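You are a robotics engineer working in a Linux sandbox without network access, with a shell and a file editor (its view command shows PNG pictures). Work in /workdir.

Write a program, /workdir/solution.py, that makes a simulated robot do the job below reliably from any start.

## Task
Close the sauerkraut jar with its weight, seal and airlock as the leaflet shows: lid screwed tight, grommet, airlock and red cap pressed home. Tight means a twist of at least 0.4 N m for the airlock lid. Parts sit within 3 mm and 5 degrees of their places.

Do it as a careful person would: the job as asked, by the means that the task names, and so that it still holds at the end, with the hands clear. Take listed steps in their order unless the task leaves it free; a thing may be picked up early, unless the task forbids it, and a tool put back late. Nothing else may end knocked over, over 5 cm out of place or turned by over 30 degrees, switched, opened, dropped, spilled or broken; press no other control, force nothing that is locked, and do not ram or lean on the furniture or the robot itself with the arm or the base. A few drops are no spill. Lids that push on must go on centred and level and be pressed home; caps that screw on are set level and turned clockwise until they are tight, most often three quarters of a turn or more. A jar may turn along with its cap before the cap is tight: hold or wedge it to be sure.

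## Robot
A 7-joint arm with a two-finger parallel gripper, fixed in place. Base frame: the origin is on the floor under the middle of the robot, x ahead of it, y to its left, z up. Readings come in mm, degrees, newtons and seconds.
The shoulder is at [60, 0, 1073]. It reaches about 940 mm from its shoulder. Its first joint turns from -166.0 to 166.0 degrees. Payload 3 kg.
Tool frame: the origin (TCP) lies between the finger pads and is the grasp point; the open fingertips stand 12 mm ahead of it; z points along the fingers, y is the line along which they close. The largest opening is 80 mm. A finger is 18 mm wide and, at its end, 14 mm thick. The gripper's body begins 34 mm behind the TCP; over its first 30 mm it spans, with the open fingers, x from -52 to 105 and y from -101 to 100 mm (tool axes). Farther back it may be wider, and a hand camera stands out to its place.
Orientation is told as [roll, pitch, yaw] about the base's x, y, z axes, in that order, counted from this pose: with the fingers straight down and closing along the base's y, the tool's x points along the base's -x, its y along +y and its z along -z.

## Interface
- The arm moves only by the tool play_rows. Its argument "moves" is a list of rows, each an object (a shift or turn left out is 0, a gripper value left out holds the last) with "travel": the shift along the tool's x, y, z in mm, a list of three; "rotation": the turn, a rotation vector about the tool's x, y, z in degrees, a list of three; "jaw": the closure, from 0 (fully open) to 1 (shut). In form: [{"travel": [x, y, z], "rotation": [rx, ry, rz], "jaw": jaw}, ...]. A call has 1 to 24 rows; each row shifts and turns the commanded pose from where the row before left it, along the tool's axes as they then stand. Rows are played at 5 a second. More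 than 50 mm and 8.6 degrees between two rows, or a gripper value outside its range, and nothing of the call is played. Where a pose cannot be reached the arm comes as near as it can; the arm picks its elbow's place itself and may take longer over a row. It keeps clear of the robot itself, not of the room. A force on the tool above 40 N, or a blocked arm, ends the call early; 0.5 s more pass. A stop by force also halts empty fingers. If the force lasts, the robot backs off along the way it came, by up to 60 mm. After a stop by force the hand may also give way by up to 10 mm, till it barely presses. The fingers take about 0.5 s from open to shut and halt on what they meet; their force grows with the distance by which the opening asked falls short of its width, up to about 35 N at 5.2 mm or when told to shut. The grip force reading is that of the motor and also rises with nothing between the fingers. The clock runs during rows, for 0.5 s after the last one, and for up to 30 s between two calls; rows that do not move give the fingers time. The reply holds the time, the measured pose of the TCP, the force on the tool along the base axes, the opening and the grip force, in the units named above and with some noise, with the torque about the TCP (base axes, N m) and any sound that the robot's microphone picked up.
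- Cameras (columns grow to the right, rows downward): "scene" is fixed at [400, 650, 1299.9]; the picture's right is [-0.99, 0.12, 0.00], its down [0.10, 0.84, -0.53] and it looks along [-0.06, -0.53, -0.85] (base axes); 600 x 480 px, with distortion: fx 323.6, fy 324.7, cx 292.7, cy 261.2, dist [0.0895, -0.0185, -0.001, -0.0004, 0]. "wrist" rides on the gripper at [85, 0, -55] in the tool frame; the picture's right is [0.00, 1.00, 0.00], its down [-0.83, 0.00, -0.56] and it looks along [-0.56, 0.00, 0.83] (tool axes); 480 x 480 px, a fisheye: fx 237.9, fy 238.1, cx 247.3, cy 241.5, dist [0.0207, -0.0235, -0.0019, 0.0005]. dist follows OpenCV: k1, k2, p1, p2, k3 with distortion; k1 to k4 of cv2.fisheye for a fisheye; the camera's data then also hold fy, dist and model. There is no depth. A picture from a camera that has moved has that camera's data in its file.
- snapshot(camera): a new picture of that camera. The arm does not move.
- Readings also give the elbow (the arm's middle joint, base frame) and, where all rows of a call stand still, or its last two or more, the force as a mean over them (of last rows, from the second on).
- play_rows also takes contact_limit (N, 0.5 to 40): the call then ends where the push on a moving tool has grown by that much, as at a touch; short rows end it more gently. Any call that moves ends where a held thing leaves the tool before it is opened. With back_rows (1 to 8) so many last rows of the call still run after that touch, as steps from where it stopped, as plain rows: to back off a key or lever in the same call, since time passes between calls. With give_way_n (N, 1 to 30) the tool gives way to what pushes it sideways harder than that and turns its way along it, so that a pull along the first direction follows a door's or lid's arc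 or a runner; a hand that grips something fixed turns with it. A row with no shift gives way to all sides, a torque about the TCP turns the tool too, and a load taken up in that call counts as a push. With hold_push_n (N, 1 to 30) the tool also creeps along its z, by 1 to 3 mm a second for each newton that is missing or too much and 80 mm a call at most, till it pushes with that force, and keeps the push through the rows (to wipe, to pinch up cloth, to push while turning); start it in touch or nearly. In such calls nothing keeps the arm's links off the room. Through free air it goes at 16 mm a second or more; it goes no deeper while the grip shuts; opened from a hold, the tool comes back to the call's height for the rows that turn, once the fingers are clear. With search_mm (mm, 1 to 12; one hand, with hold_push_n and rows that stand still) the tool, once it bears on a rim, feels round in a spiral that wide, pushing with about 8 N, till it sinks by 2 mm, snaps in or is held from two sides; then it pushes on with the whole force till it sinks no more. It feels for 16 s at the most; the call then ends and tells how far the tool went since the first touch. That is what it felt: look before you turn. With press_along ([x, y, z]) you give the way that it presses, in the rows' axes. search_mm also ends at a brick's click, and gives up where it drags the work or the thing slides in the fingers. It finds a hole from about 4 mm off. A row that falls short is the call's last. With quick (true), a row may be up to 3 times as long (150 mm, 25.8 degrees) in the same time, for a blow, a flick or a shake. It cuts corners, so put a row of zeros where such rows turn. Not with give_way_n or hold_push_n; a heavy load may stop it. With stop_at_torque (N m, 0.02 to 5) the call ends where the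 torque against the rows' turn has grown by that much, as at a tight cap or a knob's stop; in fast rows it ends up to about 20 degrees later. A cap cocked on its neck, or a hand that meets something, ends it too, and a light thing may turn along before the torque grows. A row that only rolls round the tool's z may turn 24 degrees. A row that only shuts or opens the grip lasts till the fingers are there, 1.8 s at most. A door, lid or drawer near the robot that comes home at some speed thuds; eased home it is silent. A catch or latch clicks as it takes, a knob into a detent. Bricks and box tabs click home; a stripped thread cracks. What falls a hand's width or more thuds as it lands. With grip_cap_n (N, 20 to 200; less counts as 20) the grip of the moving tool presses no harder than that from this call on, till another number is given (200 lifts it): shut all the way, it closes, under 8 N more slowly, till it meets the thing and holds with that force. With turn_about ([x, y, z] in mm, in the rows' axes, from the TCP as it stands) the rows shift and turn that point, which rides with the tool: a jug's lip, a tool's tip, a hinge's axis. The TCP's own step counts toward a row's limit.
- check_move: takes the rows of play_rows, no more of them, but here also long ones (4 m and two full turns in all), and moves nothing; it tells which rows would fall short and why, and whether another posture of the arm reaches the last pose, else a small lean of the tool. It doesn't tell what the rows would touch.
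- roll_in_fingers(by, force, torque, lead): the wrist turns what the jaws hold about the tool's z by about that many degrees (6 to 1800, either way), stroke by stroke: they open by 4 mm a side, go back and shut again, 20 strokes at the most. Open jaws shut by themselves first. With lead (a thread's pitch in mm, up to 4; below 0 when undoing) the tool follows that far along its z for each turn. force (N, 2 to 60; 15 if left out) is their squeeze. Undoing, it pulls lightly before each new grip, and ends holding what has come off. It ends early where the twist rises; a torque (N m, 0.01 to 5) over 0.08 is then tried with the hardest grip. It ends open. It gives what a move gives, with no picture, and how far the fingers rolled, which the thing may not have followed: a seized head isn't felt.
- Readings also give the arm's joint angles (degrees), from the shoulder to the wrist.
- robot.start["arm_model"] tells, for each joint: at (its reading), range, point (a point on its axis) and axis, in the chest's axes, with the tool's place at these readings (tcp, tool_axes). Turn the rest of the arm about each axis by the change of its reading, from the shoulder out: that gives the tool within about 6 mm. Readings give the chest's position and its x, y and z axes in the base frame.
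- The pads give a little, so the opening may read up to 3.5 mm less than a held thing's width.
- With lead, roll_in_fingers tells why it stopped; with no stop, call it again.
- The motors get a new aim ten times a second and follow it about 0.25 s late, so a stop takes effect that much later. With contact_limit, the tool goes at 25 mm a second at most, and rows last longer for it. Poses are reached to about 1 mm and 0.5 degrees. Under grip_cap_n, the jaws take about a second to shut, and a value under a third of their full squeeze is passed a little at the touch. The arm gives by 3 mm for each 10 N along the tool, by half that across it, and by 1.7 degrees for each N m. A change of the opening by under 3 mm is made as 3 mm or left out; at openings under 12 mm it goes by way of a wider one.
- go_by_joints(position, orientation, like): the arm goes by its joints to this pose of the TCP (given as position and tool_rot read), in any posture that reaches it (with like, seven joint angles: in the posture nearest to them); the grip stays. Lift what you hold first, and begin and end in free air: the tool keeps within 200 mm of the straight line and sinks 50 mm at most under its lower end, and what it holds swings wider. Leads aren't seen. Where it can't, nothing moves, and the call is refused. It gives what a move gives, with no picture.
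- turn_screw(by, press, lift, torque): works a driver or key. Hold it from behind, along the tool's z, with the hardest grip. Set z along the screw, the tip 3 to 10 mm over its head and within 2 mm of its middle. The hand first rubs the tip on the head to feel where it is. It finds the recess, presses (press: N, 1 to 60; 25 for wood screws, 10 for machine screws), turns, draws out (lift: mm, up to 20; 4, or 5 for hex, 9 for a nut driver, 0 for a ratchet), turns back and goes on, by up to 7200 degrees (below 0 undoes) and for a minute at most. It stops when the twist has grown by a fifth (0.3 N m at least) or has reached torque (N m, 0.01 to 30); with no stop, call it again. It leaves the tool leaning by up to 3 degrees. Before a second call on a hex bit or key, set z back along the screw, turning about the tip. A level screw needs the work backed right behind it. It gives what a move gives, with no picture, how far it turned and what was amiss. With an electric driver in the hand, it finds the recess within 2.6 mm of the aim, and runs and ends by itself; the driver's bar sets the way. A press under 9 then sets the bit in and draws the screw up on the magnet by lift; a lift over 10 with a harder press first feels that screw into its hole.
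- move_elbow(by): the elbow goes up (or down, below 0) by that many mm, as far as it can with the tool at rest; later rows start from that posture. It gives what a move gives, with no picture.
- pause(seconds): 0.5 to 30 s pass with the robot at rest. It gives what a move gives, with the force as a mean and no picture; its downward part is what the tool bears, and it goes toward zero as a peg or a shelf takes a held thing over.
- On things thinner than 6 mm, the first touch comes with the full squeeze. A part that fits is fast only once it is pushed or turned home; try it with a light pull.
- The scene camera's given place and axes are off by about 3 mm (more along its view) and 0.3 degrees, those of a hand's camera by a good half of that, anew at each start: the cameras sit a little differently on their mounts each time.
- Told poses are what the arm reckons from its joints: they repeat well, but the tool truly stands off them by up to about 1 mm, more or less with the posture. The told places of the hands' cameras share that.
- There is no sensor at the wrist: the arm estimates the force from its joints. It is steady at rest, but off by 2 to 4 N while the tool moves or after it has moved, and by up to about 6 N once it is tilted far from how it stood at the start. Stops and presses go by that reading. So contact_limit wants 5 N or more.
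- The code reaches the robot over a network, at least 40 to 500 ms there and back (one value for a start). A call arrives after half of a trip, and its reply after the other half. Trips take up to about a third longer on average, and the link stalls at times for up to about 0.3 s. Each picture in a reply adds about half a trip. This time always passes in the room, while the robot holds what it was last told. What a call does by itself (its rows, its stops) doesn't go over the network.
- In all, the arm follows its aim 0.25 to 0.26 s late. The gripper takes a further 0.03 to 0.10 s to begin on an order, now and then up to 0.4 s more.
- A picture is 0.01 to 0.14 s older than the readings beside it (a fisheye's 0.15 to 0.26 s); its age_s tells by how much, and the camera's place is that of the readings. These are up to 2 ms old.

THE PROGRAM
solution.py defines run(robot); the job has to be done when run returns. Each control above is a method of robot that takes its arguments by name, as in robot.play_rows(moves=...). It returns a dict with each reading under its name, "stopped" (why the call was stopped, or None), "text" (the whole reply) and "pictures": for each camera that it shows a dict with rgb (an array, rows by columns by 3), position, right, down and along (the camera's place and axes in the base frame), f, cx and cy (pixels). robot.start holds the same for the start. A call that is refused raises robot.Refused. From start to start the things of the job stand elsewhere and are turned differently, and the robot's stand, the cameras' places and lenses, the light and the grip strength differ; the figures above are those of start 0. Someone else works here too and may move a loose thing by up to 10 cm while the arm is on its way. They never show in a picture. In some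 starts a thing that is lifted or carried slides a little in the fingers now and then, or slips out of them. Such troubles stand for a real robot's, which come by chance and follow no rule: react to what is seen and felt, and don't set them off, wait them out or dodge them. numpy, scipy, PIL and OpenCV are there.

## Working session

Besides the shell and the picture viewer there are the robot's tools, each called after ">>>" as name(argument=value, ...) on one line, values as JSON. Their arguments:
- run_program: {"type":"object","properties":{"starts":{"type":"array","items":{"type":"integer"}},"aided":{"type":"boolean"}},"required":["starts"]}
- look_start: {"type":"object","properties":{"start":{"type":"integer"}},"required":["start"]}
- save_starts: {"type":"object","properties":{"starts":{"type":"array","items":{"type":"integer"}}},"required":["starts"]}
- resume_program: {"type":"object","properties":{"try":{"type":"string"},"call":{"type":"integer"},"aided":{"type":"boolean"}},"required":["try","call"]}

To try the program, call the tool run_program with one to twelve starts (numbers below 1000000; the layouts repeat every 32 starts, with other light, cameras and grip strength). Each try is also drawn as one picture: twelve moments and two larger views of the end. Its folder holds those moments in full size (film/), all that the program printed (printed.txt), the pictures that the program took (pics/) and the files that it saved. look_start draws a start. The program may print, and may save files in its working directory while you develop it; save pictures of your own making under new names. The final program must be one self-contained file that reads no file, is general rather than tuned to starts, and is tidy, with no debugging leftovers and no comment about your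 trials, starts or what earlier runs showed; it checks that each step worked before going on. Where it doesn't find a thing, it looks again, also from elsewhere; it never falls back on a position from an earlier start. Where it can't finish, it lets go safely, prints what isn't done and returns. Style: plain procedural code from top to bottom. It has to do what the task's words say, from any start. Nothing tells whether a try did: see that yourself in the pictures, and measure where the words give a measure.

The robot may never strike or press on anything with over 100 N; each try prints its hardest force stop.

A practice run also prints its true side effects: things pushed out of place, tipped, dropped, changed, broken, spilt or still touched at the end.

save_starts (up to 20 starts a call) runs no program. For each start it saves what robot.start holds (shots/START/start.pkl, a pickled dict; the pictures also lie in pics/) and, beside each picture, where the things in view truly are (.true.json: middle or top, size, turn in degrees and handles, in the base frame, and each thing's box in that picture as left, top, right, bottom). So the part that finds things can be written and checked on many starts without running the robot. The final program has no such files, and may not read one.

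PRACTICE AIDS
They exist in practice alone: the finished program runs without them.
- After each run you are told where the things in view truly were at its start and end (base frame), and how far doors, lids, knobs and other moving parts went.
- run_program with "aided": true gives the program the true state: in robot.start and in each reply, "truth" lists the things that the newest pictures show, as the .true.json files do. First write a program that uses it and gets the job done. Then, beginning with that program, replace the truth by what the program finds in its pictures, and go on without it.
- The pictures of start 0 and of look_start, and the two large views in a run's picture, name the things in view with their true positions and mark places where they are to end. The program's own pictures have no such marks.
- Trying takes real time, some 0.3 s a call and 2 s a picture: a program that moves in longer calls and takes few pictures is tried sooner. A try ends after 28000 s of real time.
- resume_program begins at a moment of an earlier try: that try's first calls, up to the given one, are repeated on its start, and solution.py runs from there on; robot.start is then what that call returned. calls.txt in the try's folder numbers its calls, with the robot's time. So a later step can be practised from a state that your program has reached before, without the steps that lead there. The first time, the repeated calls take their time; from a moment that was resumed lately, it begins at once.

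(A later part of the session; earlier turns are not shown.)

```bash
cd /workdir && cat p3_vision.py
```

```text
# ---------------------------------------------------------------- pictures

# How each thing looks, as (tone, value where the likeness is 0, value where it is 1).
BLUE = [("tint", 0.06, 0.22), ("red", 0.1, -0.2)]
COLOURS = {
    "cloth": [("red", 0.07, 0.11), ("red", 0.6, 0.5), ("tint", -0.08, -0.05), ("tint", 0.1, 0.07), ("shade", -1, -0.8)],
    "kraut": [("tint", -0.03, -0.12), ("red", 0.3, 0.2), ("red", -0.3, -0.2)],
    "wood": [("tint", -0.15, -0.25), ("red", 0.15, 0.25), ("red", 0.65, 0.55)],
    "jar": [("red", 0.3, -0.1)],
    "weight": [("red", -0.03, -0.18), ("tint", 0.06, 0.02), ("tint", -0.25, -0.15)],
    "seal": [("red", 0.35, 0.55), ("tint", -0.1, -0.35)],
    "lid": BLUE,
    "grommet": [("shade", -0.5, -1.3), ("red", -0.35, -0.2), ("red", 0.7, 0.5)],
    "body": [("tint", 0.01, 0.06), ("tint", 0.2, 0.14), ("red", 0.2, 0.05)],
    "float": BLUE,
    "float's top": BLUE,
    "cap": [("red", 0.45, 0.85), ("tint", -0.2, 0)],
}
OUTLINES = {**SHAPES, "lid": SHAPES["lid"][1:], "float's top": [(11, 49, 50, 0)], "jar": [(41, RIM - 1, RIM, 0)]}


def blur(image, width):
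    return cv2.GaussianBlur(image.astype(np.float32), (0, 0), width)


def snapshot():
    act("pause", seconds=0.5)
    picture = now.robot.snapshot(camera="wrist")["pictures"]["wrist"]
    red, green, blue = np.moveaxis(np.log(blur(picture["rgb"], 0.7) + 6), -1, 0)
    view = SimpleNamespace(picture=picture, tool=tool_pose(), opening=now.reply["opening"], stack_top=stack_top(),
                           red=red - green, blue=blue - green, light=red, likeness={})
    aim(view)
    return view


def aim(view):
    """Set a view's place and axes from the tool's pose and the camera's mount."""
    told = np.array([view.picture[key] for key in ("right", "down", "along")]).T
    view.eye = view.tool[0] + view.tool[1] @ camera.mount + told @ camera.error[:3]
    view.axes = told @ Rotation.from_rotvec(camera.error[3:], degrees=True).as_matrix()


def pixels(view, points):
    picture = view.picture
    x, y, z = np.moveaxis(((points - view.eye) @ view.axes).astype(np.float32), -1, 0)
    aside = np.hypot(x, y) + 1e-6
    angle = np.minimum(np.arctan2(aside, z), 1.5)
    scale = angle * np.polyval([*picture["dist"][::-1], 1], angle ** 2) / aside
    return np.dstack([picture["cx"] + picture["f"] * scale * x, picture["cy"] + picture["fy"] * scale * y])


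def sample(view, image, points):
    """An image's values where these rows of points show in the fisheye picture."""
    return cv2.remap(image, pixels(view, points).astype(np.float32), None, cv2.INTER_LINEAR)


def in_sight(view, points):
    """Whether points are in the picture and hidden neither by the hand nor by the jar."""
    place, axes = view.tool
    eye, ray = (view.eye - place) @ axes, unit(points - view.eye)
    right, down, along = np.moveaxis(ray @ view.axes, -1, 0)
    x, y, z = np.moveaxis(ray @ axes, -1, 0)
    seen = (along > 0.5) & (abs(right) < 0.82) & (abs(down) < 0.82) & (z > -0.41 * x)
    for face in (-10, 0, 10):
        far = (face - eye[0]) / np.minimum(x, -1e-3)
        ahead, out = eye[2] + far * z, abs(eye[1] + far * y) - view.opening / 2
        seen &= (ahead > 14) | (out < -2) | (out > 25 - 0.55 * ahead)
    if room.jar is not None:
        seen &= (points[..., 2] > TABLE + 100) | ~behind_jar(view.eye, points, view.stack_top)
    return seen


def behind_jar(eye, points, top):
    return hits(eye - room.jar, points - room.jar, [(54, 45, 150, 0), (48, 150, RIM + 8, 0), (26, RIM, top + 3, 0)])


def balance(views):
    """Find the colour of the cloth's cream squares, against which all tones are measured."""
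    window, samples = np.ones((21, 21), np.uint8), []
    for view in views:
        low, high = cv2.erode(view.red, window), cv2.dilate(view.red, window)
        chequered = cv2.erode(np.uint8((high - low > 0.2) & (high - low < 0.65) & (view.light > 4)), window)
        cream = (chequered > 0) & (view.red < low + 0.2 * (high - low))
        samples.append(np.column_stack([view.red[cream], view.blue[cream], view.light[cream]]))
    camera.cream = np.median(np.vstack(samples), axis=0)


def likeness(view, name):
    """How much each pixel looks like this thing. Tint and shade are the same on all squares of the cloth."""
    if name not in view.likeness:
        red = view.red - camera.cream[0]
        tint, shade = view.blue - camera.cream[1] + 0.1 * red, view.light + 0.42 * red
        cloth = (abs(red - 0.3) < 0.15) & (abs(tint) < 0.05) & (view.light > 4)
        shade = shade - (np.median(shade[cloth]) if cloth.sum() > 2000 else camera.cream[2])
        tones = {"red": red, "tint": tint, "shade": shade}
        ramps = [np.clip((tones[tone] - none) / (full - none), 0, 1) for tone, none, full in COLOURS[name]]
        view.likeness[name] = np.prod(ramps, axis=0).astype(np.float32)
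    return view.likeness[name]


def calibrate(views):
    """Find the error of the camera's mount that makes the cloth's pattern agree between these views."""
    points = map_points(0)[::2, ::2]
    points = points[np.linalg.norm(points - room.jar, axis=-1) < 450][None]
    patterns, valid = [], []
    for view in views:
        red = np.clip(view.red - camera.cream[0], 0, 0.4)
        detail = blur(red, 1.2) - blur(red, 12)
        patterns.append(detail / np.sqrt(blur(detail ** 2, 12) + 1e-4))
        cloth = cv2.erode(cv2.dilate(likeness(view, "cloth"), np.ones((21, 21))), np.ones((31, 31)))
        steep = unit(points - view.eye)[..., 2] < -0.55
        valid.append(steep & in_sight(view, points) & (sample(view, cloth, points) > 0.5))
    valid, spread = np.array(valid), np.array([1.5, 1.5, 2, 0.15, 0.15, 0.15])

    def misfit(scaled):
        camera.error = scaled * spread
        for view in views:
            aim(view)
        values = np.array([sample(view, pattern, points) for view, pattern in zip(views, patterns)])
        return (values - (values * valid).sum(axis=0) / np.maximum(valid.sum(axis=0), 1))[valid]

    scaled = np.zeros(6)
    for _ in range(8):
        slopes = np.array([(misfit(scaled + step) - misfit(scaled - step)) / 0.6 for step in 0.3 * np.eye(6)])
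        errors = misfit(scaled)
        weighted = slopes / (0.8 + 20 * errors ** 2)
        scaled -= np.linalg.solve(weighted @ slopes.T + np.eye(6), weighted @ errors + scaled)
    misfit(scaled)


# ---------------------------------------------------------------- fitting outlines

def hits(eye, points, tubes):
    """Whether the lines from the eye through points meet any of these upright tubes."""
    ray = points - eye
    slope = ray[..., :2] / np.where(abs(ray[..., 2:]) < 1e-6, 1e-6, ray[..., 2:])
    closest = eye[2] - slope @ eye[:2] / ((slope ** 2).sum(axis=-1) + 1e-12)
    hit = np.zeros(points.shape[:-1], bool)
    for outer, low, high, inner in tubes:
        near, bottom, top = (np.linalg.norm(eye[:2] + slope * (height - eye[2]), axis=-1)
                             for height in (np.clip(closest, low, high)[..., None], low, high))
        hit |= (near < outer) & (np.maximum(bottom, top) >= inner)
    return hit


def outline(name, part, eye):
    """Points on a part's outline as seen from the eye, and the outward directions there."""
    axes, tubes = least_turn(UP, part.axis), OUTLINES[name]
    eye = (eye - part.foot) @ axes
    points, tangents = [], []
    for outer, low, high, inner in tubes:
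        for radius in {outer, inner} - {0}:
            around = np.linspace(0, 2 * np.pi, int(24 + radius), endpoint=False)
            ring = np.column_stack([np.cos(around), np.sin(around), 0 * around])
            points += [radius * ring + low * UP, radius * ring + high * UP]
            tangents += [ring[:, [1, 0, 2]] * [-1, 1, 0]] * 2
        heights = np.arange(low + 1, high, 3.0)[:, None] * UP
        for side in (-1, 1):
            around = np.arctan2(eye[1], eye[0]) + side * np.arccos(outer / max(outer, np.hypot(*eye[:2])))
            points.append(heights + [outer * np.cos(around), outer * np.sin(around), 0])
            tangents.append(0 * heights + UP)
    points = np.vstack(points)
    outward = unit(np.cross(points - eye, np.vstack(tangents)))
    points, outward = np.vstack([points, points]), np.vstack([outward, -outward])
    keep = hits(eye, points - 0.3 * outward, tubes) & ~hits(eye, points + 0.3 * outward, tubes)
    return part.foot + points[keep] @ axes.T, outward[keep] @ axes.T


def edges(name, part, view, reach):
    """Where the picture has the part's edge, measured outward from its expected outline, and how plainly."""
    points, outward = outline(name, part, view.eye)
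    pixel = np.linalg.norm(points.mean(axis=0) - view.eye) / view.picture["f"]
    offsets = np.linspace(-1, 1, 29) * (reach + 3.5 * pixel)
    lines = points[:, None] + offsets[:, None] * outward[:, None]
    profile = sample(view, likeness(view, name), lines)
    fall = cv2.GaussianBlur(np.float32(-np.gradient(profile, axis=1)), (0, 0), pixel / np.diff(offsets)[0], sigmaY=0.01)
    best = np.argmax(fall * np.exp(-0.5 * (offsets / offsets[-1]) ** 2), axis=1)
    fall = np.maximum(fall, 0) * (abs(offsets - offsets[best, None]) < 2.5 * pixel + np.diff(offsets)[0])
    strength = fall.sum(axis=1)
    found = fall @ offsets / (strength + 1e-6)
    seen = in_sight(view, points) & in_sight(view, points + (found[:, None] + 2 * pixel) * outward)
    return SimpleNamespace(points=points[seen], outward=outward[seen], found=found[seen], strength=strength[seen],
                           inside=profile[seen, 0], pixel=pixel + 0 * found[seen], share=seen / len(seen))


def fit(name, guess, views, slack, reach=8.0, frame=np.eye(3)):
    """Fit a part's outline to the views; slack is how far it may shift (mm) and tip (degrees) in the frame's axes.

    The result's score is the share of the visible outline that agrees with the pictures,
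    and its fill the share that has the part's colour on its inner side.
    """
    pivot = (OUTLINES[name][0][1] + OUTLINES[name][-1][2]) / 2
    spread = np.array([*slack[:3], *np.radians(slack[3:]), 0.3])
    part, change = guess, np.zeros(7)
    for span in reach * np.array([1, 0.7, 0.4, 0.2, 0.1, 0]):
        found = [edges(name, part, view, span) for view in views]
        points, outward, offset, strength, inside, pixel, share = (
            np.concatenate([getattr(edge, key) for edge in found])
            for key in ("points", "outward", "found", "strength", "inside", "pixel", "share"))
        lever = np.cross(points - part.foot - pivot * part.axis, outward)
        slopes = np.column_stack([outward @ frame, lever @ frame, np.ones(len(points))]) * spread
        step = np.zeros(7)
        for _ in range(4):
            weight = strength ** 2 / (pixel ** 2 + ((offset - slopes @ step) / (0.7 + span / 3)) ** 2) / 2
            step = np.linalg.solve(slopes.T * weight @ slopes + np.eye(7), slopes.T * weight @ offset - change * ([1] * 6 + [0]))
        change[:6] += step[:6]
        axis = Rotation.from_rotvec(frame @ (change * spread)[3:6]).apply(guess.axis)
        part = pose(guess.foot + frame @ (change * spread)[:3] + pivot * (guess.axis - axis), axis)
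    blurred = 0.5 * pixel + (0.9 if name in ("weight", "body") else 0.3)
    agree = np.minimum(strength / 0.7, 1) * np.exp(-0.5 * ((offset - slopes @ step) / blurred) ** 2)
    part.fill = np.minimum(2 * inside, 1).sum() / max(len(inside), 1)
    part.score = agree.sum() / max(len(agree), 15) * min(1, share.sum() / 0.3)
    return part


# ---------------------------------------------------------------- finding things

def map_points(height):
    along = (np.arange(MAP_SIZE, dtype=np.float32) + 0.5) * MAP_CELL
    x, y = np.meshgrid(along + MAP_CORNER[0], along + MAP_CORNER[1])
    return np.dstack([x, y, 0 * x + TABLE + height])


def cell_of(points):
    column, row = np.moveaxis(np.clip((points[..., :2] - MAP_CORNER) / MAP_CELL, 0, MAP_SIZE - 1).astype(int), -1, 0)
    return row, column


def disc(radius):
    return cv2.getStructuringElement(cv2.MORPH_ELLIPSE, (2 * round(radius / MAP_CELL) + 1,) * 2)


def largest(mask):
    _, labels, stats, _ = cv2.connectedComponentsWithStats(np.uint8(mask))
    return labels == 1 + np.argmax(np.append(stats[1:, cv2.CC_STAT_AREA], 0))


def bare_cloth(views):
    """The cells of the map in which any of the views shows the cloth."""
    points, bare = map_points(0), np.zeros((MAP_SIZE, MAP_SIZE), bool)
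    for view in views:
        steep = unit(points - view.eye)[..., 2] < -0.45
        cloth = steep & in_sight(view, points) & (sample(view, likeness(view, "cloth"), points) > 0.5)
        cloth = cv2.morphologyEx(np.uint8(cloth), cv2.MORPH_OPEN, np.ones((3, 3)))
        bare |= largest(cv2.morphologyEx(cloth, cv2.MORPH_CLOSE, disc(12)))
    return bare


def from_above(views, names, height):
    """Maps of the likeness to each of these things, averaged over the views that show the cell."""
    points = map_points(height)
    totals, weights = np.zeros((len(names), MAP_SIZE, MAP_SIZE)), 0.02
    for view in views:
        weight = in_sight(view, points) * (400 / np.linalg.norm(points - view.eye, axis=-1)) ** 3
        where = pixels(view, points).astype(np.float32)
        totals += [weight * cv2.remap(likeness(view, name), where, None, cv2.INTER_LINEAR) for name in names]
        weights = weights + weight
    return totals / weights


def peaks(heat, radius, count):
    """The places on the table where a map has its strongest patches of about this radius."""
    heat = blur(heat, 0.7 * radius / MAP_CELL) - blur(heat, 2 * radius / MAP_CELL)
    tops = (heat == cv2.dilate(heat, disc(radius))) & (heat > 0.02)
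    return map_points(0)[tops][np.argsort(-heat[tops])[:count]]


def hull(mask):
    corners = cv2.convexHull(cv2.findNonZero(np.uint8(mask)))
    return cv2.fillConvexPoly(np.zeros(mask.shape, np.uint8), corners, 1)


def find_jar(views):
    """The jar is a tall yellowish column in the largest hole of the cloth, or None."""
    bare = bare_cloth(views)
    if bare.sum() < 5000:
        return None
    column = from_above(views, ["kraut"], 20)[0] * from_above(views, ["kraut"], SEATS["weight"])[0]
    spots = peaks(column * ~bare * cv2.erode(hull(bare), disc(80)), 45, 1)
    return spots[0] if len(spots) else None


def distance_map(mask):
    return MAP_CELL * (cv2.distanceTransform(np.uint8(~mask), cv2.DIST_L2, 5) - 0.8).clip(0, 100)


def back_direction(mask):
    """The way across a long patch of the map that leads away from the jar."""
    if not mask.any():
        return 0 * UP
    centre, (along, across), angle = cv2.minAreaRect(cv2.findNonZero(np.uint8(largest(mask))))
    way = heading(angle + 90 * (along > across))
    return way * np.sign(way[:2] @ (MAP_CORNER + MAP_CELL * np.array(centre) - room.jar[:2]))


def map_room(views):
    """Map what else stands on the cloth: the tall leaflet, which leans back, and the low wooden block."""
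    bare = bare_cloth(views)
    inside = cv2.erode(hull(bare), disc(40)) > 0
    around = map_points(0) - room.jar
    timber, plate = from_above(views, ["wood"], 24)[0], from_above(views, ["kraut"], 8)[0]
    near = np.linalg.norm(around, axis=-1) < 130
    cover = [(plate[near] - 0.5)[(abs(around[near] @ turn(UP, yaw)) < (70, 83, 1)).all(axis=1)].sum()
             for yaw in range(180)]
    room.jar_yaw = float(np.argmax(cover))
    holder = (abs(around @ turn(UP, room.jar_yaw)) < (80, 93, 1)).all(axis=-1)
    wide = cv2.morphologyEx(np.uint8(~bare & ~holder), cv2.MORPH_OPEN, disc(60))
    tall = cv2.morphologyEx(cv2.dilate(wide, disc(26)) * ~bare * inside, cv2.MORPH_OPEN, disc(12)) > 0
    low = cv2.morphologyEx(np.uint8((timber > 0.6) & ~holder & inside), cv2.MORPH_OPEN, np.ones((4, 4))) > 0
    room.cloth = inside & ~tall & (abs(around @ turn(UP, room.jar_yaw)) > 60).any(axis=-1)
    room.maps = [(distance_map(tall), 270, 0.45 * back_direction(tall)), (distance_map(low), 26, 0 * UP)]


def resting_poses(name, spot):
    """The ways in which a part can rest with its bulk over a spot."""
    axes = [UP, -UP] if name in ("seal", "grommet") else [-UP] if name == "body" else [UP]
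    bulk = np.mean(max(OUTLINES[name])[1:3])
    if name in ("grommet", "body", "float"):
        rising = 0.6 if name == "grommet" else 0
        axes += [unit(heading(yaw) + rising * UP) for yaw in range(0, 180 if name == "float" else 360, 45)]
    poses = [pose(spot - bulk * axis, axis) for axis in axes]
    for part in poses:
        part.foot[2] += spot[2] - lowest(name, part)
    return poses


def lowest(name, part, way=UP):
    along, aside = way @ part.axis, np.linalg.norm(np.cross(way, part.axis), axis=-1)
    rims = [height * along - radius * aside for radius, *ends, _ in SHAPES[name] for height in ends]
    return way @ part.foot + np.min(rims, axis=0)


def ledges(spot):
    """The heights on which a part near this spot may rest: the cloth, the holder's plate, the block."""
    plate = (abs((spot - room.jar) @ turn(UP, room.jar_yaw)) < (83, 96, 1)).all()
    return [0] + [8] * int(plate) + [24] * int(room.maps[1][0][cell_of(spot)] < 8)


def identify(name, spot, views):
    """The pose near a spot that explains the views best; a plain upright one is preferred."""
    views = [view for view in views if in_sight(view, spot + 15 * UP)]
    views = sorted(views, key=lambda view: np.linalg.norm(view.eye - spot))[:4]
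    if not views:
        return None
    guesses = [guess for height in ledges(spot) for guess in resting_poses(name, spot + height * UP)]
    fits = [fit(name, guess, views, (8, 8, 1, 0, 0, 25), 10) for guess in guesses]
    fits = sorted(fits, key=lambda part: -part.score * part.fill)[:3]
    fits = [fit(name, part, views, (4, 4, 0.3, 0, 0, 10), 5) for part in fits]
    for part in fits:
        part.score = part.score * part.fill + 0.03 * (part.axis[2] > 0.99)
    best = max(fits, key=lambda part: part.score)
    loose = fit(name, best, views, (4, 4, 4, 8, 8, 8), 4)
    loose.score *= loose.fill
    return loose if loose.score > best.score + 0.1 else best


def find_parts(names, views, region=True):
    """The poses of those of the named parts that the views show in a region of the map."""
    found = {}
    for name, heat in zip(names, from_above(views, names, 16)):
        radius = max(tube[0] for tube in OUTLINES[name])
        for spot in peaks(heat * (room.cloth & region), radius, 4):
            part = identify(name, spot, views)
            if part is not None and (name not in found or part.score > found[name].score):
                found[name] = part
            if name in found and found[name].score > 0.7:
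                break
    return found
```

```bash
cd /workdir && sed -n 1,300p p4_steps.py
```

```text
# ---------------------------------------------------------------- looking around

def jar_bearing():
    return azimuth(room.jar - arm.points[0])


def look_from(bearing, distance, yaw, height=TRAVEL):
    """Take a picture from high up; bearing and distance count from the shoulder."""
    place = arm.points[0] * [1, 1, 0] + distance * heading(bearing) + height * UP
    go_to([(place - back * heading(bearing), tool_axes(bearing + yaw + side), back / 4 + abs(side) / 2)
           for back in (0, 50, 100) for side in (0, -30, 30)], 80)
    return snapshot()


def sweep_for_jar():
    views = []
    for bearings, distance in (([-30, 10, 50, 90], 480), ([-60, -15, 30, 75, 110], 620)):
        if azimuth(tool_pose()[0]) > 30:
            bearings.reverse()
        views += [look_from(bearing, distance, 0, 1150) for bearing in bearings]
        balance(views)
        room.jar = find_jar(views)
        if room.jar is not None:
            return views
    raise Trouble("the jar is nowhere to be seen")


def circle_jar():
    """Calibrate the camera and measure the jar's place, from four sides."""
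    bearing = jar_bearing()
    go_to([(room.jar + (RIM + 120) * UP, tool_axes(bearing), 0)], 80)
    for yaws in ((-90, 0, 90, 180), (180, 90, 0, -90)):
        views = []
        for yaw in yaws:
            travel(room.jar + (RIM + 60) * UP, tool_axes(bearing + yaw))
            views.append(snapshot())
        calibrate(views)
        rim = fit("jar", pose(room.jar), views, (20, 20, 0.5, 0, 0, 0), 25)
        rim = fit("jar", rim, views, (5, 5, 4, 0, 0, 0), 4)
        room.jar = np.array([*rim.foot[:2], TABLE])
        if rim.score > 0.22:
            # The cloth's pattern leaves the scale open; the jar's height settles it.
            stretch = RIM / (RIM + rim.foot[2] - TABLE) - 1
            camera.error[:3] += stretch * (views[0].eye - room.jar) @ views[0].axes
            return views
    raise Trouble("the jar's rim is not where it should be")


def survey():
    """Find the jar, and map the parts and all else on the table."""
    set_jaws(80)
    views = sweep_for_jar() + circle_jar()
    views += [look_from(jar_bearing() + side, 700, 180 - side) for side in (-22, 0, 22)]
    for view in views:
        aim(view)
    map_room(views)
    room.parts = find_parts(list(SHAPES), views)


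def look_at(spot):
    """Take close pictures of a spot from two sides."""
    go_overhead()
    set_jaws(80)
    views = []
    for _ in range(2):
        poses = []
        for height, lean, yaw in product((110, 160, 220, 290), (0, 15, -15, 30), range(0, 360, 30)):
            axes = tool_axes(yaw, lean)
            place = spot - height * axes[:, 2]
            eye = place + axes @ camera.mount
            if spot[2] < TABLE + 100 and behind_jar(eye, spot + 20 * unit(room.jar - spot), stack_top()):
                continue
            alike = sum(np.exp(-angle_between(unit(eye - spot), unit(view.eye - spot)) / 30) for view in views)
            poses.append((place, axes, height / 8 + abs(lean) / 4 + 50 * alike))
        go_to(poses, 80)
        views.append(snapshot())
    return views


def loose_parts():
    return [name for name in SHAPES if name not in room.fitted]


def over_jar(point):
    return np.linalg.norm((point - room.jar)[:2]) < 55 and point[2] > TABLE + 100


def see_on_jar(name):
    """The part's pose if it shows at or near its seat, else None. The jar's place follows what is fixed to it."""
    views = look_at(middle(name, seat(name)))
    shown, tip = ("float's top", 0) if name == "float" else (name, 3)
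    part = fit(shown, seat(name), views, (6, 6, 8, 2 * tip, 2 * tip, 0), 12)
    part = fit(shown, part, views, (3, 3, 3, tip, tip, 0), 4)
    if part.score < LEEWAY[name][0]:
        return None
    if name in ("seal", "lid", "grommet", "body") and in_place(name, part):
        room.jar[:2] = fit(name, seat(name), views, (3, 3, 5, 0, 0, 0), 6).foot[:2]
    return part


def see_on_table(name, spot):
    """The part's pose if close pictures show it at or near this spot, else None."""
    for _ in range(3):
        found = find_parts(loose_parts(), look_at(spot), np.linalg.norm(map_points(0) - spot, axis=-1) < 170)
        room.parts.update({other: part for other, part in found.items()
                           if part.score > 0.6 and np.linalg.norm(middle(other, part) - spot) < 120})
        if name not in found or found[name].score < 0.33:
            return None
        shift, spot = np.linalg.norm(middle(name, found[name]) - spot), middle(name, found[name])
        if shift < 45:
            return found[name]
    return None


def locate(name):
    """Measure a part from close by. Where it is not as expected, search the table and the top of the jar."""
    for distance, yaw in ((700, 150), (450, 0), (600, -80), (None, None)):
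        if name in room.parts:
            spot = middle(name, room.parts.pop(name))
            part = see_on_jar(name) if over_jar(spot) else see_on_table(name, spot)
            if part is not None:
                room.parts[name] = part
                return part
        if distance is not None:
            views = [look_from(jar_bearing() + side, distance, yaw) for side in (-40, -14, 14, 40)]
            part = find_parts([name], views).get(name)
            room.parts[name] = part if part is not None and part.score > 0.25 else seat(name)
    room.parts.pop(name, None)
    raise Trouble(f"the {name} is nowhere to be seen")


def in_place(name, part):
    _, aside, above, tilt = LEEWAY[name]
    offset = middle(name, part) - middle(name, seat(name))
    return np.linalg.norm(offset[:2]) < aside and -8 < offset[2] < above and angle_between(part.axis, UP) < tilt


# ---------------------------------------------------------------- picking up

def grips(name, part, opening, shifts=(0,)):
    """Poses for taking a part from which it can also be put on, with costs.

    A lean is the angle between the fingers and the part's axis; a shift moves the pads sideways on the part.
    """
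    frame = turn(UP, azimuth(part.axis)) @ turn([0, 1, 0], angle_between(part.axis, UP))
    most = {"body": 90, "float": 60, "grommet": 40, "weight": 25}.get(name, 40)
    poses = []
    for lean, yaw, shift in product(np.arange(-90, 91, 7.5), range(0, 360, 15), shifts):
        own = tool_axes(yaw, lean)
        axes = frame @ own
        slant, slope = angle_between(axes[:, 2], -UP), abs(axes[2, 1])
        if abs(lean) > most or slant > 50 or slope > 0.3:
            continue
        offset = (GRIPS[name][0] + abs(own[2]) @ [9, 0, 12]) * UP + (37 * own[:, 1] if name == "seal" else 0)
        place = part.foot + frame @ offset + shift * unit(np.cross(UP, axes[:, 1]))
        place[2] = max(place[2], TABLE + 1.5 + abs(axes[2]) @ [9, opening / 2 + 14, 12])
        poses.append((place, axes, 0.5 * abs(lean) + 0.01 * slant ** 2 + 40 * slope + 8 * (shift != 0)))
    if not poses:
        return []
    places, axes, costs = columns(poses)
    later = hand_gap(room.jar + (RESTS[name][0] + 3) * UP + (places - part.foot) @ frame, frame.T @ axes,
                     hand_balls(GRIPS[name][1]), obstacles(name, loose=False))
    return [(places[k], axes[k], costs[k] + 20 * np.exp(-later[k] / 5)) for k in np.flatnonzero(later > 0)]


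def ways_to_grip(name, part):
    """Routes to the part, and the opening that they allow."""
    shift = 14 if name == "body" else 4
    for spare, shifts in ((18, [0]), (7, [0, -shift, shift])):
        opening = GRIPS[name][1] + spare
        routes = plan(grips(name, part, opening, shifts), hand_balls(opening), obstacles(name), 45, True)
        if routes:
            break
    return routes, opening


def slides(name, part):
    """Shifts over the cloth, with costs, that would give the hand more room to grip a part."""
    solids, opening = obstacles(name), GRIPS[name][1] + 18
    takes = grips(name, part, opening)
    if not takes:
        return []
    places, axes, _ = columns(takes)
    core = np.array([[*(part.foot + height * part.axis), radius] for radius, *ends, _ in SHAPES[name] for height in ends])
    rolling = 30 * (name in ("body", "float") and part.axis[2] < 0.5)
    found = []
    for side, far in product(range(0, 360, 15), (25, 50, 80, 120, 160)):
        path = np.linspace(0, far, 9)[:, None] * heading(azimuth(part.axis) + side)
        beside = (gaps(core[:, :3] + path[:, None], solids, -np.inf) - core[:, 3]).min(axis=1)
        if beside.min() > min(beside[0], 0) - 3 and room.cloth[cell_of(middle(name, part) + path[-1])]:
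            there = np.minimum(hand_gap(places + path[-1], axes, hand_balls(opening), solids),
                               wrist_gap(places + path[-1], axes, solids))
            found.append((path[-1], far / 8 + 2.5 * max(25 - np.sort(there)[-4:].mean(), 0) + rolling * abs(heading(side)[1])))
    return found


def touches(name, part, ways, opening):
    """Random poses from which a finger can move a part these ways: behind it, or on top of a flat one."""
    count, centre = len(ways), middle(name, part)
    axes = tool_axes(dice.uniform(0, 360, (count, 1)), dice.uniform(-45, 45, (count, 1)))
    finger = abs(np.einsum("ni,nij->nj", ways, axes)) @ [9, 7 if opening else 14, 0]
    tips = centre + (lowest(name, part, ways) - ways @ centre - finger - 8)[:, None] * ways
    tips[:, 2] = dice.uniform(lowest(name, part) + 3, centre[2] + 1, count).clip(max=lowest(name, part) + 12)
    radius, _, top, _ = dice.choice(SHAPES[name], count).T
    drags = (radius >= 20) & (part.axis[2] > 0.95) & (dice.random(count) < 0.5)
    tops = part.foot + (top + 3)[:, None] * UP + (radius - 8)[:, None] * dice.permutation(ways)
    tips = np.where(drags[:, None], tops, tips) + 9 * abs(axes[:, 2, :1]) * UP
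    side = dice.choice([-1, 1], (count, 1)) * (opening / 2 + 7 if opening else 0)
    return tips - 12 * axes[:, :, 2] + side * axes[:, :, 1], axes, drags


def ways_to_shove(name, part):
    """Routes to the part, each with a stroke that then slides it to a roomier place; the best first."""
    solids, found, options = obstacles(name), [], slides(name, part)
    for opening in (0, 80) if options else ():
        shifts, costs = columns([options[k] for k in dice.integers(len(options), size=12000)])
        places, axes, drags = touches(name, part, unit(shifts), opening)
        balls = hand_balls(opening)
        least = np.min([hand_gap(places + share * shifts, axes, balls, solids) for share in (0, 0.5, 1)], axis=0)
        costs += 25 * drags + opening / 8 + 60 * (1 + axes[:, 2, 2]) + tightness(least)
        free = np.flatnonzero(least > 0)
        routes = plan([(places[k], axes[k], costs[k]) for k in free], balls, obstacles(), 45, True, 200)
        for route in routes:
            route.shift, route.drags, route.opening = shifts[free[route.choice]], drags[free[route.choice]], opening
        if routes:
            joints, ends, axes = columns([(route.joints, route.place + route.shift, route.axes) for route in routes])
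            found += [route for route, gap in zip(routes, follow(joints, ends, axes, balls, solids, 10)[1]) if gap > 0]
    return sorted(found, key=lambda route: route.cost)


def approach(name, route):
    if move(route.place, route.axes, step=5, contact_limit=7):
        travel(route.hover, step=10)
        raise Trouble(f"the fingers met something on their way to the {name}")


def shove(name, part):
    """Slide a part that cannot be gripped where it lies."""
    route = take_route(ways_to_shove(name, part))
    set_jaws(route.opening)
    approach(name, route)
    if route.drags:
        rise(-7, step=2, contact_limit=6)
        move(tool_pose()[0] + route.shift, step=5, hold_push_n=6, press_along=(-route.axes[2]).tolist())
    else:
        move(route.place + route.shift + 8 * unit(route.shift), step=5, contact_limit=10)
    room.parts[name] = pose(part.foot + (tool_pose()[0] - route.place) * [1, 1, 0], part.axis)
    if not route.drags:
        move(tool_pose()[0] - 5 * unit(route.shift), step=5)
    travel(tool_pose()[0] + route.hover - route.place, step=5, contact_limit=8)


def in_room(held):
    place, axes = tool_pose()
    return pose(place + axes @ held.foot, axes @ held.axis)


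def in_hand(part):
    place, axes = tool_pose()
    return pose((part.foot - place) @ axes, part.axis @ axes)


def holding(name):
    squash = 13 if name == "grommet" else 4
    return now.held is not None and -squash < now.reply["opening"] - GRIPS[name][1] < 3


def carry(name, goal, axes=None, **options):
    travel(goal, axes, **options)
    if not holding(name):
        raise Trouble(f"the {name} slipped out of the fingers")


def see_held(name, guess):
    """How a picture shows the part in the fingers, or None."""
    slack = {"seal": (3, 1, 4, 5, 5, 0), "body": (3, 0, 3, 0, 4, 0)}.get(name, (1.2, 0, 5, 0, 3, 0))
    seen = fit(name, in_room(guess), [snapshot()], slack, 9, tool_pose()[1])
    return in_hand(seen) if seen.score > 0.4 else None


def watch_for_slide(name):
    """Compare the held part with how it should look, and allow for any slide."""
    gripped, before = now.gripped
    seen = see_held(name, gripped)
    if seen is None or before is None:
        return
    slide, tip = middle(name, seen) - middle(name, before), least_turn(before.axis, seen.axis)
    if name == "seal" or np.linalg.norm(slide) > 2 or angle_between(before.axis, seen.axis) > 3:
        axis = tip @ gripped.axis
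        now.held = pose(middle(name, gripped) + slide - length(name) / 2 * axis, axis)


def pick(name, part, routes, opening):
    route = take_route(routes)
    set_jaws(opening)
    seen = fit(name, part, [snapshot()], (2, 2, 0.3, 0, 0, 3))
    if seen.score < 0.25 or np.linalg.norm(middle(name, seen) - middle(name, part)) > 4:
        raise Trouble(f"the {name} has moved")
```

```bash
cd /workdir && sed -n 300,545p p4_steps.py; cat log.py
```

```text
        raise Trouble(f"the {name} has moved")
    approach(name, route)
    set_jaws(0)
    now.held, now.taken = in_hand(part), route.axes
    if not holding(name):
        now.held = None
        set_jaws(opening)
        travel(route.hover, step=10)
        raise Trouble(f"the fingers missed the {name}")
    if name != "seal":
        axis = unit(now.held.axis * [1, 0, 1])
        now.held = pose((middle(name, now.held) - length(name) / 2 * axis) * [1, 0, 1], axis)
    now.gripped = now.held, now.held if name in ("seal", "body") else see_held(name, now.held)
    carry(name, route.hover, step=8)


def let_go(name):
    set_jaws(GRIPS[name][1] + {"weight": 6, "seal": 10}.get(name, 15))
    room.parts[name], now.held = in_room(now.held), None
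    travel(tool_pose()[0] + 30 * UP, step=10)


def put_down(name):
    """Lay the held part on a free patch of the table, the way up that it was taken."""
    spots = map_points(0)[::8, ::8][cv2.erode(np.uint8(room.cloth), disc(60))[::8, ::8] > 0]
    costs = abs(np.linalg.norm(spots, axis=1) - 580) / 10 + np.linalg.norm(spots - room.jar, axis=1) / 20
    costs += 200 * np.exp(-gaps(spots, obstacles(name), floor=-np.inf) / 50)
    poses = []
    for k, yaw in product(np.argsort(costs)[:6], range(0, 360, 45)):
        axes = turn(UP, yaw) @ now.taken
        part = pose(axes @ now.held.foot, axes @ now.held.axis)
        poses.append((spots[k] - middle(name, part) * [1, 1, 0] + (10 - lowest(name, part)) * UP, axes, costs[k]))
    go_to(poses, now.reply["opening"], 10, name)
    rise(-26, step=2, contact_limit=6)
    let_go(name)


# ---------------------------------------------------------------- putting on

def tool_for(height, axes):
    """The tool's pose, near these axes, that holds the part upright over the jar with its foot at this height."""
    axes = least_turn(axes @ now.held.axis, UP) @ axes
    return room.jar + height * UP - axes @ now.held.foot, axes


def push(force, **options):
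    """Press straight down with this force."""
    act("play_rows", moves=[{}] * 8, hold_push_n=force, press_along=(-tool_pose()[1][2]).tolist(), **options)


def put_on(name):
    """Bring the held part over the jar, lower it into its opening and let go."""
    rest, rim = RESTS[name]
    go_overhead()
    upright = tool_for(0, tool_pose()[1])[1]
    poses = [(*tool_for(rest + 3, turn(UP, yaw) @ upright), 0) for yaw in range(0, 360, 15)]
    go_to(poses, now.reply["opening"], rim + 25 - rest, name)
    watch_for_slide(name)
    for height in (rim + 14, rim + 9):
        carry(name, *tool_for(height, tool_pose()[1]), step=10)
    act("pause", seconds=0.5)
    move(*tool_for(rest - 6, tool_pose()[1]), step=2, contact_limit=6)
    if holding(name) and in_room(now.held).foot[2] - TABLE > (rest + rim) / 2:
        push(28 if name == "grommet" else 8, search_mm=5)
        if name != "grommet":
            rise(min(0, TABLE + rest - 6 - in_room(now.held).foot[2]), step=2, contact_limit=6)
    if not holding(name):
        raise Trouble(f"the {name} slipped out of the fingers")
    if in_room(now.held).foot[2] - TABLE > (rest + rim) / 2 and not snapped(name):
        raise Trouble(f"the {name} did not go in")
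    let_go(name)


def snapped(name):
    return name in PUSH_FITS and now.snaps > PUSH_FITS.index(name)


def press_home(name):
    """Press on a push fit with the fingertips until it and all below it have snapped."""
    opening = 18 if name == "body" else 0
    home = room.jar + (SEATS[name] + length(name) + 12) * UP
    route = go_to([(home + 3 * UP, tool_axes(yaw), 0) for yaw in range(0, 360, 30)], opening, 20, name)
    set_jaws(opening)
    for aside, extra in (((0, 0), 0), ((1, -1), 2), ((-1, 1), 3), ((-1, -1), 3)):
        travel(home + [*aside, 12], route.axes, step=10)
        rise(-16, step=2, contact_limit=6)
        for force in (12, 18, 24, 30):
            if not snapped(name):
                push(force, give_way_n=1)
        for _ in range(extra):
            if not snapped(name):
                rise(-1.2)
        height = tool_pose()[0][2] - home[2]
        push(2, give_way_n=1)
        rise(10, step=3)
        if snapped(name):
            return
    if abs(height) > 2:
        raise Trouble(f"the {name} does not go home")
    print(f"The {name} is down on its seat, but no snap was heard")
    now.snaps = PUSH_FITS.index(name) + 1


def walk_float(part):
    """With a fingertip on the float's top, swivel it toward the middle about one edge of its foot."""
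    inward = unit((room.jar - part.foot) * [1, 1, 0])
    top = room.jar + (SEATS["float"] + length("float") + 12) * UP - 2 * inward
    poses = [(top + 12 * UP - 15 * axes[:, 1], axes, 0) for axes in map(tool_axes, range(0, 360, 30))]
    route = go_to(poses, 16, 10, "float")
    set_jaws(16)
    travel(route.place, route.axes)
    rise(-16, step=2, contact_limit=5)
    if abs(tool_pose()[0][2] - top[2]) < 3:
        edge = np.cross(UP, inward) @ route.axes
        push(5)
        act("play_rows", moves=[{"travel": edge.tolist()}] + [{"rotation": [0, 0, -2.5]}] * 8,
            hold_push_n=5, turn_about=(9 * edge + [0, 15, 0]).tolist())
    rise(17, step=3)


def centre_float(part):
    """The float drops the last bit and may bounce aside."""
    for _ in range(6):
        if part is None or np.linalg.norm((part.foot - room.jar)[:2]) < 1.6:
            return
        walk_float(part)
        part = see_on_jar("float")
    print("The float may sit off its middle")


def twist():
    return -now.reply["torque"][2]


def turn_lid():
    """One clockwise stroke. Returns the greatest twist that the lid has taken."""
    free, most = twist(), 0
    set_jaws(0)
    if abs(now.reply["opening"] - GRIPS["lid"][1]) > 4:
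        raise Trouble("the fingers missed the lid")
    rows = int(min(now.reply["joints allow a turn about the tool's z of"][0] - 30, 240) // 10)
    if act("play_rows", moves=[{"rotation": [0, 0, 10]}] * rows, hold_push_n=5, stop_at_torque=0.3)["stopped"]:
        for _ in range(16):
            act("play_rows", moves=[{"rotation": [0, 0, 1.5 if most < 0.55 else 1.0]}])
            most = max(most, abs(twist() - free))
            if most > 0.8:
                break
    return most


def screw_lid(lid):
    """Turn the lid, stroke by stroke, until it is tight."""
    opening, height = GRIPS["lid"][1] + 16, lid.foot[2] + GRIPS["lid"][0] + 12
    yaws = [jar_bearing() + yaw for yaw in (180, 150, 120)]
    go_to([(room.jar + (height - TABLE) * UP, tool_axes(yaw), 5 * k) for k, yaw in enumerate(yaws)], opening, 30, "lid")
    set_jaws(opening)
    firm = 0
    for _ in range(8):
        move(np.array([*room.jar[:2], height]), tool_axes(azimuth(-tool_pose()[1][:, 0])), step=5, contact_limit=7)
        most = turn_lid()
        height = tool_pose()[0][2]
        set_jaws(opening)
        travel(tool_pose()[0] + 25 * UP, step=10)
        firm += most > 0.6
        if most > 0.8 or firm > 1:
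            return
        back = -now.reply["joints allow a turn about the tool's z of"][1] - 25
        act("play_rows", moves=[{"rotation": [0, 0, -20]}] * int(np.clip(back // 20, 1, 13)))
    raise Trouble("the lid does not get tight")


# ---------------------------------------------------------------- the job

def fasten(name, part):
    """Screw or press a part home, and see that it has come down to its seat."""
    if name == "lid":
        screw_lid(part)
    elif not snapped(name):
        press_home(name)
    part = see_on_jar(name)
    if part is not None and part.foot[2] > seat(name).foot[2] + 5:
        raise Trouble(f"the {name} stands too high")


def back_off(name):
    """After trouble, empty the hand safely and draw it back."""
    try:
        if holding(name):
            put_down(name)
        elif now.held is not None:
            lost = middle(name, in_room(now.held))
            room.parts[name] = seat(name) if over_jar(lost) else pose([*lost[:2], TABLE])
            now.held = None
            set_jaws(GRIPS[name][1] + 6)
        go_overhead()
    except (Trouble, now.robot.Refused) as trouble:
        print(f"While backing off: {trouble}")


def assemble(name):
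    """Look, act and look again until the part is on the jar and fast. Returns whether it is."""
    misses = 0
    for _ in range(12):
        try:
            if holding(name):
                put_on(name)
            part = seat(name) if snapped(name) else locate(name)
            if in_place(name, part):
                if name == "lid" or name in PUSH_FITS:
                    fasten(name, part)
                elif name == "float":
                    centre_float(part)
                return True
            go_overhead()
            routes, opening = ways_to_grip(name, part)
            misses += 1
            if (routes and misses % 3) or over_jar(middle(name, part)):
                pick(name, part, routes, opening)
                misses = 0
                put_on(name)
            else:
                shove(name, part)
        except (Trouble, now.robot.Refused) as trouble:
            print(f"Trouble with the {name}: {trouble}")
            back_off(name)
    return False


def run(robot):
    now.robot, now.reply = robot, robot.start
    learn_arm(robot.start)
    place, axes = tool_pose()
    camera.mount = (robot.start["pictures"]["wrist"]["position"] - place) @ axes
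    try:
        survey()
        for name in SHAPES:
            if not assemble(name):
                break
            room.fitted.append(name)
            room.parts.pop(name, None)
        go_overhead()
    except (Trouble, robot.Refused) as trouble:
        print(f"Stopped: {trouble}")
    print(f"Not done: {', '.join(loose_parts())}" if loose_parts() else "The jar is closed")


# ======== development logging
import pickle,time,functools,sys
np.set_printoptions(precision=1,suppress=True,linewidth=220)
_T={};_n=[0];_calls=[0];_lines=[];_events=[]
def L(*a):
    _lines.append(f"[{_calls[0]} {now.reply['clock']:.0f}s] "+' '.join(' '.join(str(x) for x in a).split(' ')).replace('  ',' '));open('log.txt','w').write('\n'.join(_lines)+'\n')
def print(*a):
    L('PRINT',*a);sys.stdout.write(' '.join(str(x) for x in a)[:110]+'\n')
def _tr(r):
    for t in r.get('truth',[]):
        if t['name'].split()[-1]!='jar' or 'kraut' in t['name']:_T[t['name'].split()[-1]]=t
def _err(n,part):
    if n not in _T or part is None:return ''
    t=_T[n];c=middle(n,part) if n!='jar' else part.foot+92*UP
    return f"err {c-t['centre']} tilt {angle_between(part.axis,UP):.1f}/{t['tilt']}"
def _cur():return (loose_parts()+['cap'])[0]
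def _rel(n):return (np.array(_T[n]['centre'])-[*_T.get('jar',_T[n])['centre'][:2],0]).astype(int) if n in _T else ''
_act=act
def act(call,**a):
    _calls[0]+=1
    try:r=_act(call,**a)
    except now.robot.Refused as e:L('REFUSED',call,str(e)[:200]);raise
    _tr(r);n=_cur()
    if r['stopped'] or r.get('heard') or _verbose[0] or 'hold_push_n' in a:
        L(' .',np.array(r['position']),'F',np.array(r['ft_force']),'Tz',r['torque'][2],r['opening'],_rel(n),_T.get(n,{}).get('tilt'),
          {k:v for k,v in a.items() if k in('hold_push_n','search_mm')} or '',('HEARD '+r['heard']) if r.get('heard') else '',('STOP '+r['stopped'][11:70]) if r['stopped'] else '')
    return r
_verbose=[None]
class _R:
    def __init__(s,r):s.r=r
    def __getattr__(s,k):return getattr(s.r,k)
    def snapshot(s,camera):
        r=s.r.snapshot(camera=camera);_calls[0]+=1;_tr(r);_n[0]+=1
        r['reply']={k:v for k,v in now.reply.items() if k!='pictures'};r['T']=dict(_T);r['state']=_state()
        pickle.dump(r,open(f'v{_n[0]:03}.pkl','wb'));return r
def _state():
    return dict(camera=dict(vars(camera)),room={k:(v.copy() if hasattr(v,'copy') else v) for k,v in vars(room).items() if k not in('maps','cloth')},held=now.held,now={k:v for k,v in vars(now).items() if k not in('robot','reply')})
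def _wrap(name,after):
    f=globals()[name]
    def g(*a,**k):
        t=time.process_time();r=f(*a,**k);after(r,a,time.process_time()-t);return r
    globals()[name]=g
def _mark(name):
    f=globals()[name]
    def g(*a,**k):
        L('>>',name,*[x for x in a if isinstance(x,str)]);pickle.dump((_state(),room.maps,room.cloth,_T,vars(arm),now.reply['joint angles']),open(f's{_calls[0]:03}.pkl','wb'))
        if name in('turn_lid',):_verbose[0]=1
        try:return f(*a,**k)
        finally:_verbose[0]=None
    globals()[name]=g
_fit=fit
def fit(name,guess,views,*a,**k):
    r=_fit(name,guess,views,*a,**k);who=sys._getframe(1).f_code.co_name
    if who!='identify':L(' fit',who,name,f'v{_n[0]} score {r.score:.2f} moved',r.foot-guess.foot,f'{angle_between(r.axis,guess.axis):.1f}deg',_err(name,r))
    return r
_wrap('find_parts',lambda r,a,t:L(f' found v{_n[0]}',*[f"{chr(10)+' '*16 if len(a[1])>4 else ''}{n} {p.score:.2f} {middle(n,p).round()} {_err(n,p)}" for n,p in r.items() if n==a[0][0] or len(a[1])>4]))
_wrap('plan',lambda r,a,t:L(f' plan {t:.1f}s n={len(r)}',*([f'cost {r[0].cost:.0f} gap {r[0].gap:.0f} slant {angle_between(r[0].axes[:,2],-UP):.0f} joints {r[0].posture is not None}',r[0].joints.round()] if r else [])))
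_wrap('circle_jar',lambda r,a,t:L(' cal',np.round(camera.error*10),camera.mount))
_wrap('watch_for_slide',lambda r,a,t:L(' held',a[0],'slide',middle(a[0],now.held)-middle(a[0],now.gripped[0]),f'{angle_between(now.held.axis,now.gripped[0].axis):.1f}deg',now.reply['opening'],_err(a[0],in_room(now.held))))
_wrap('set_jaws',lambda r,a,t:a[0]==0 and L(' shut',r,now.reply['finger_force']))
_wrap('travel',lambda r,a,t:r or L(' SHORT',a[0],now.reply['position'],now.reply['joint angles']))
_wrap('turn_lid',lambda r,a,t:L(f' twist {r:.2f}'))
_let=let_go
def let_go(n):
    L('>> let_go',n,f'foot {in_room(now.held).foot-room.jar}',_err(n,in_room(now.held)),'true',_rel(n));_let(n)
for _f in('assemble','pick','shove','put_on','press_home','screw_lid','put_down','turn_lid','back_off'):_mark(_f)
_run=run
def run(robot):
    _tr(robot.start);now.reply=robot.start;t=time.time()
    try:_run(_R(robot))
    finally:
        L('END real',round(time.time()-t),'cpu',round(time.process_time()),'snaps',now.snaps,*[f"{n}{_rel(n)}{t['tilt']}" for n,t in _T.items() if n in SHAPES])
```

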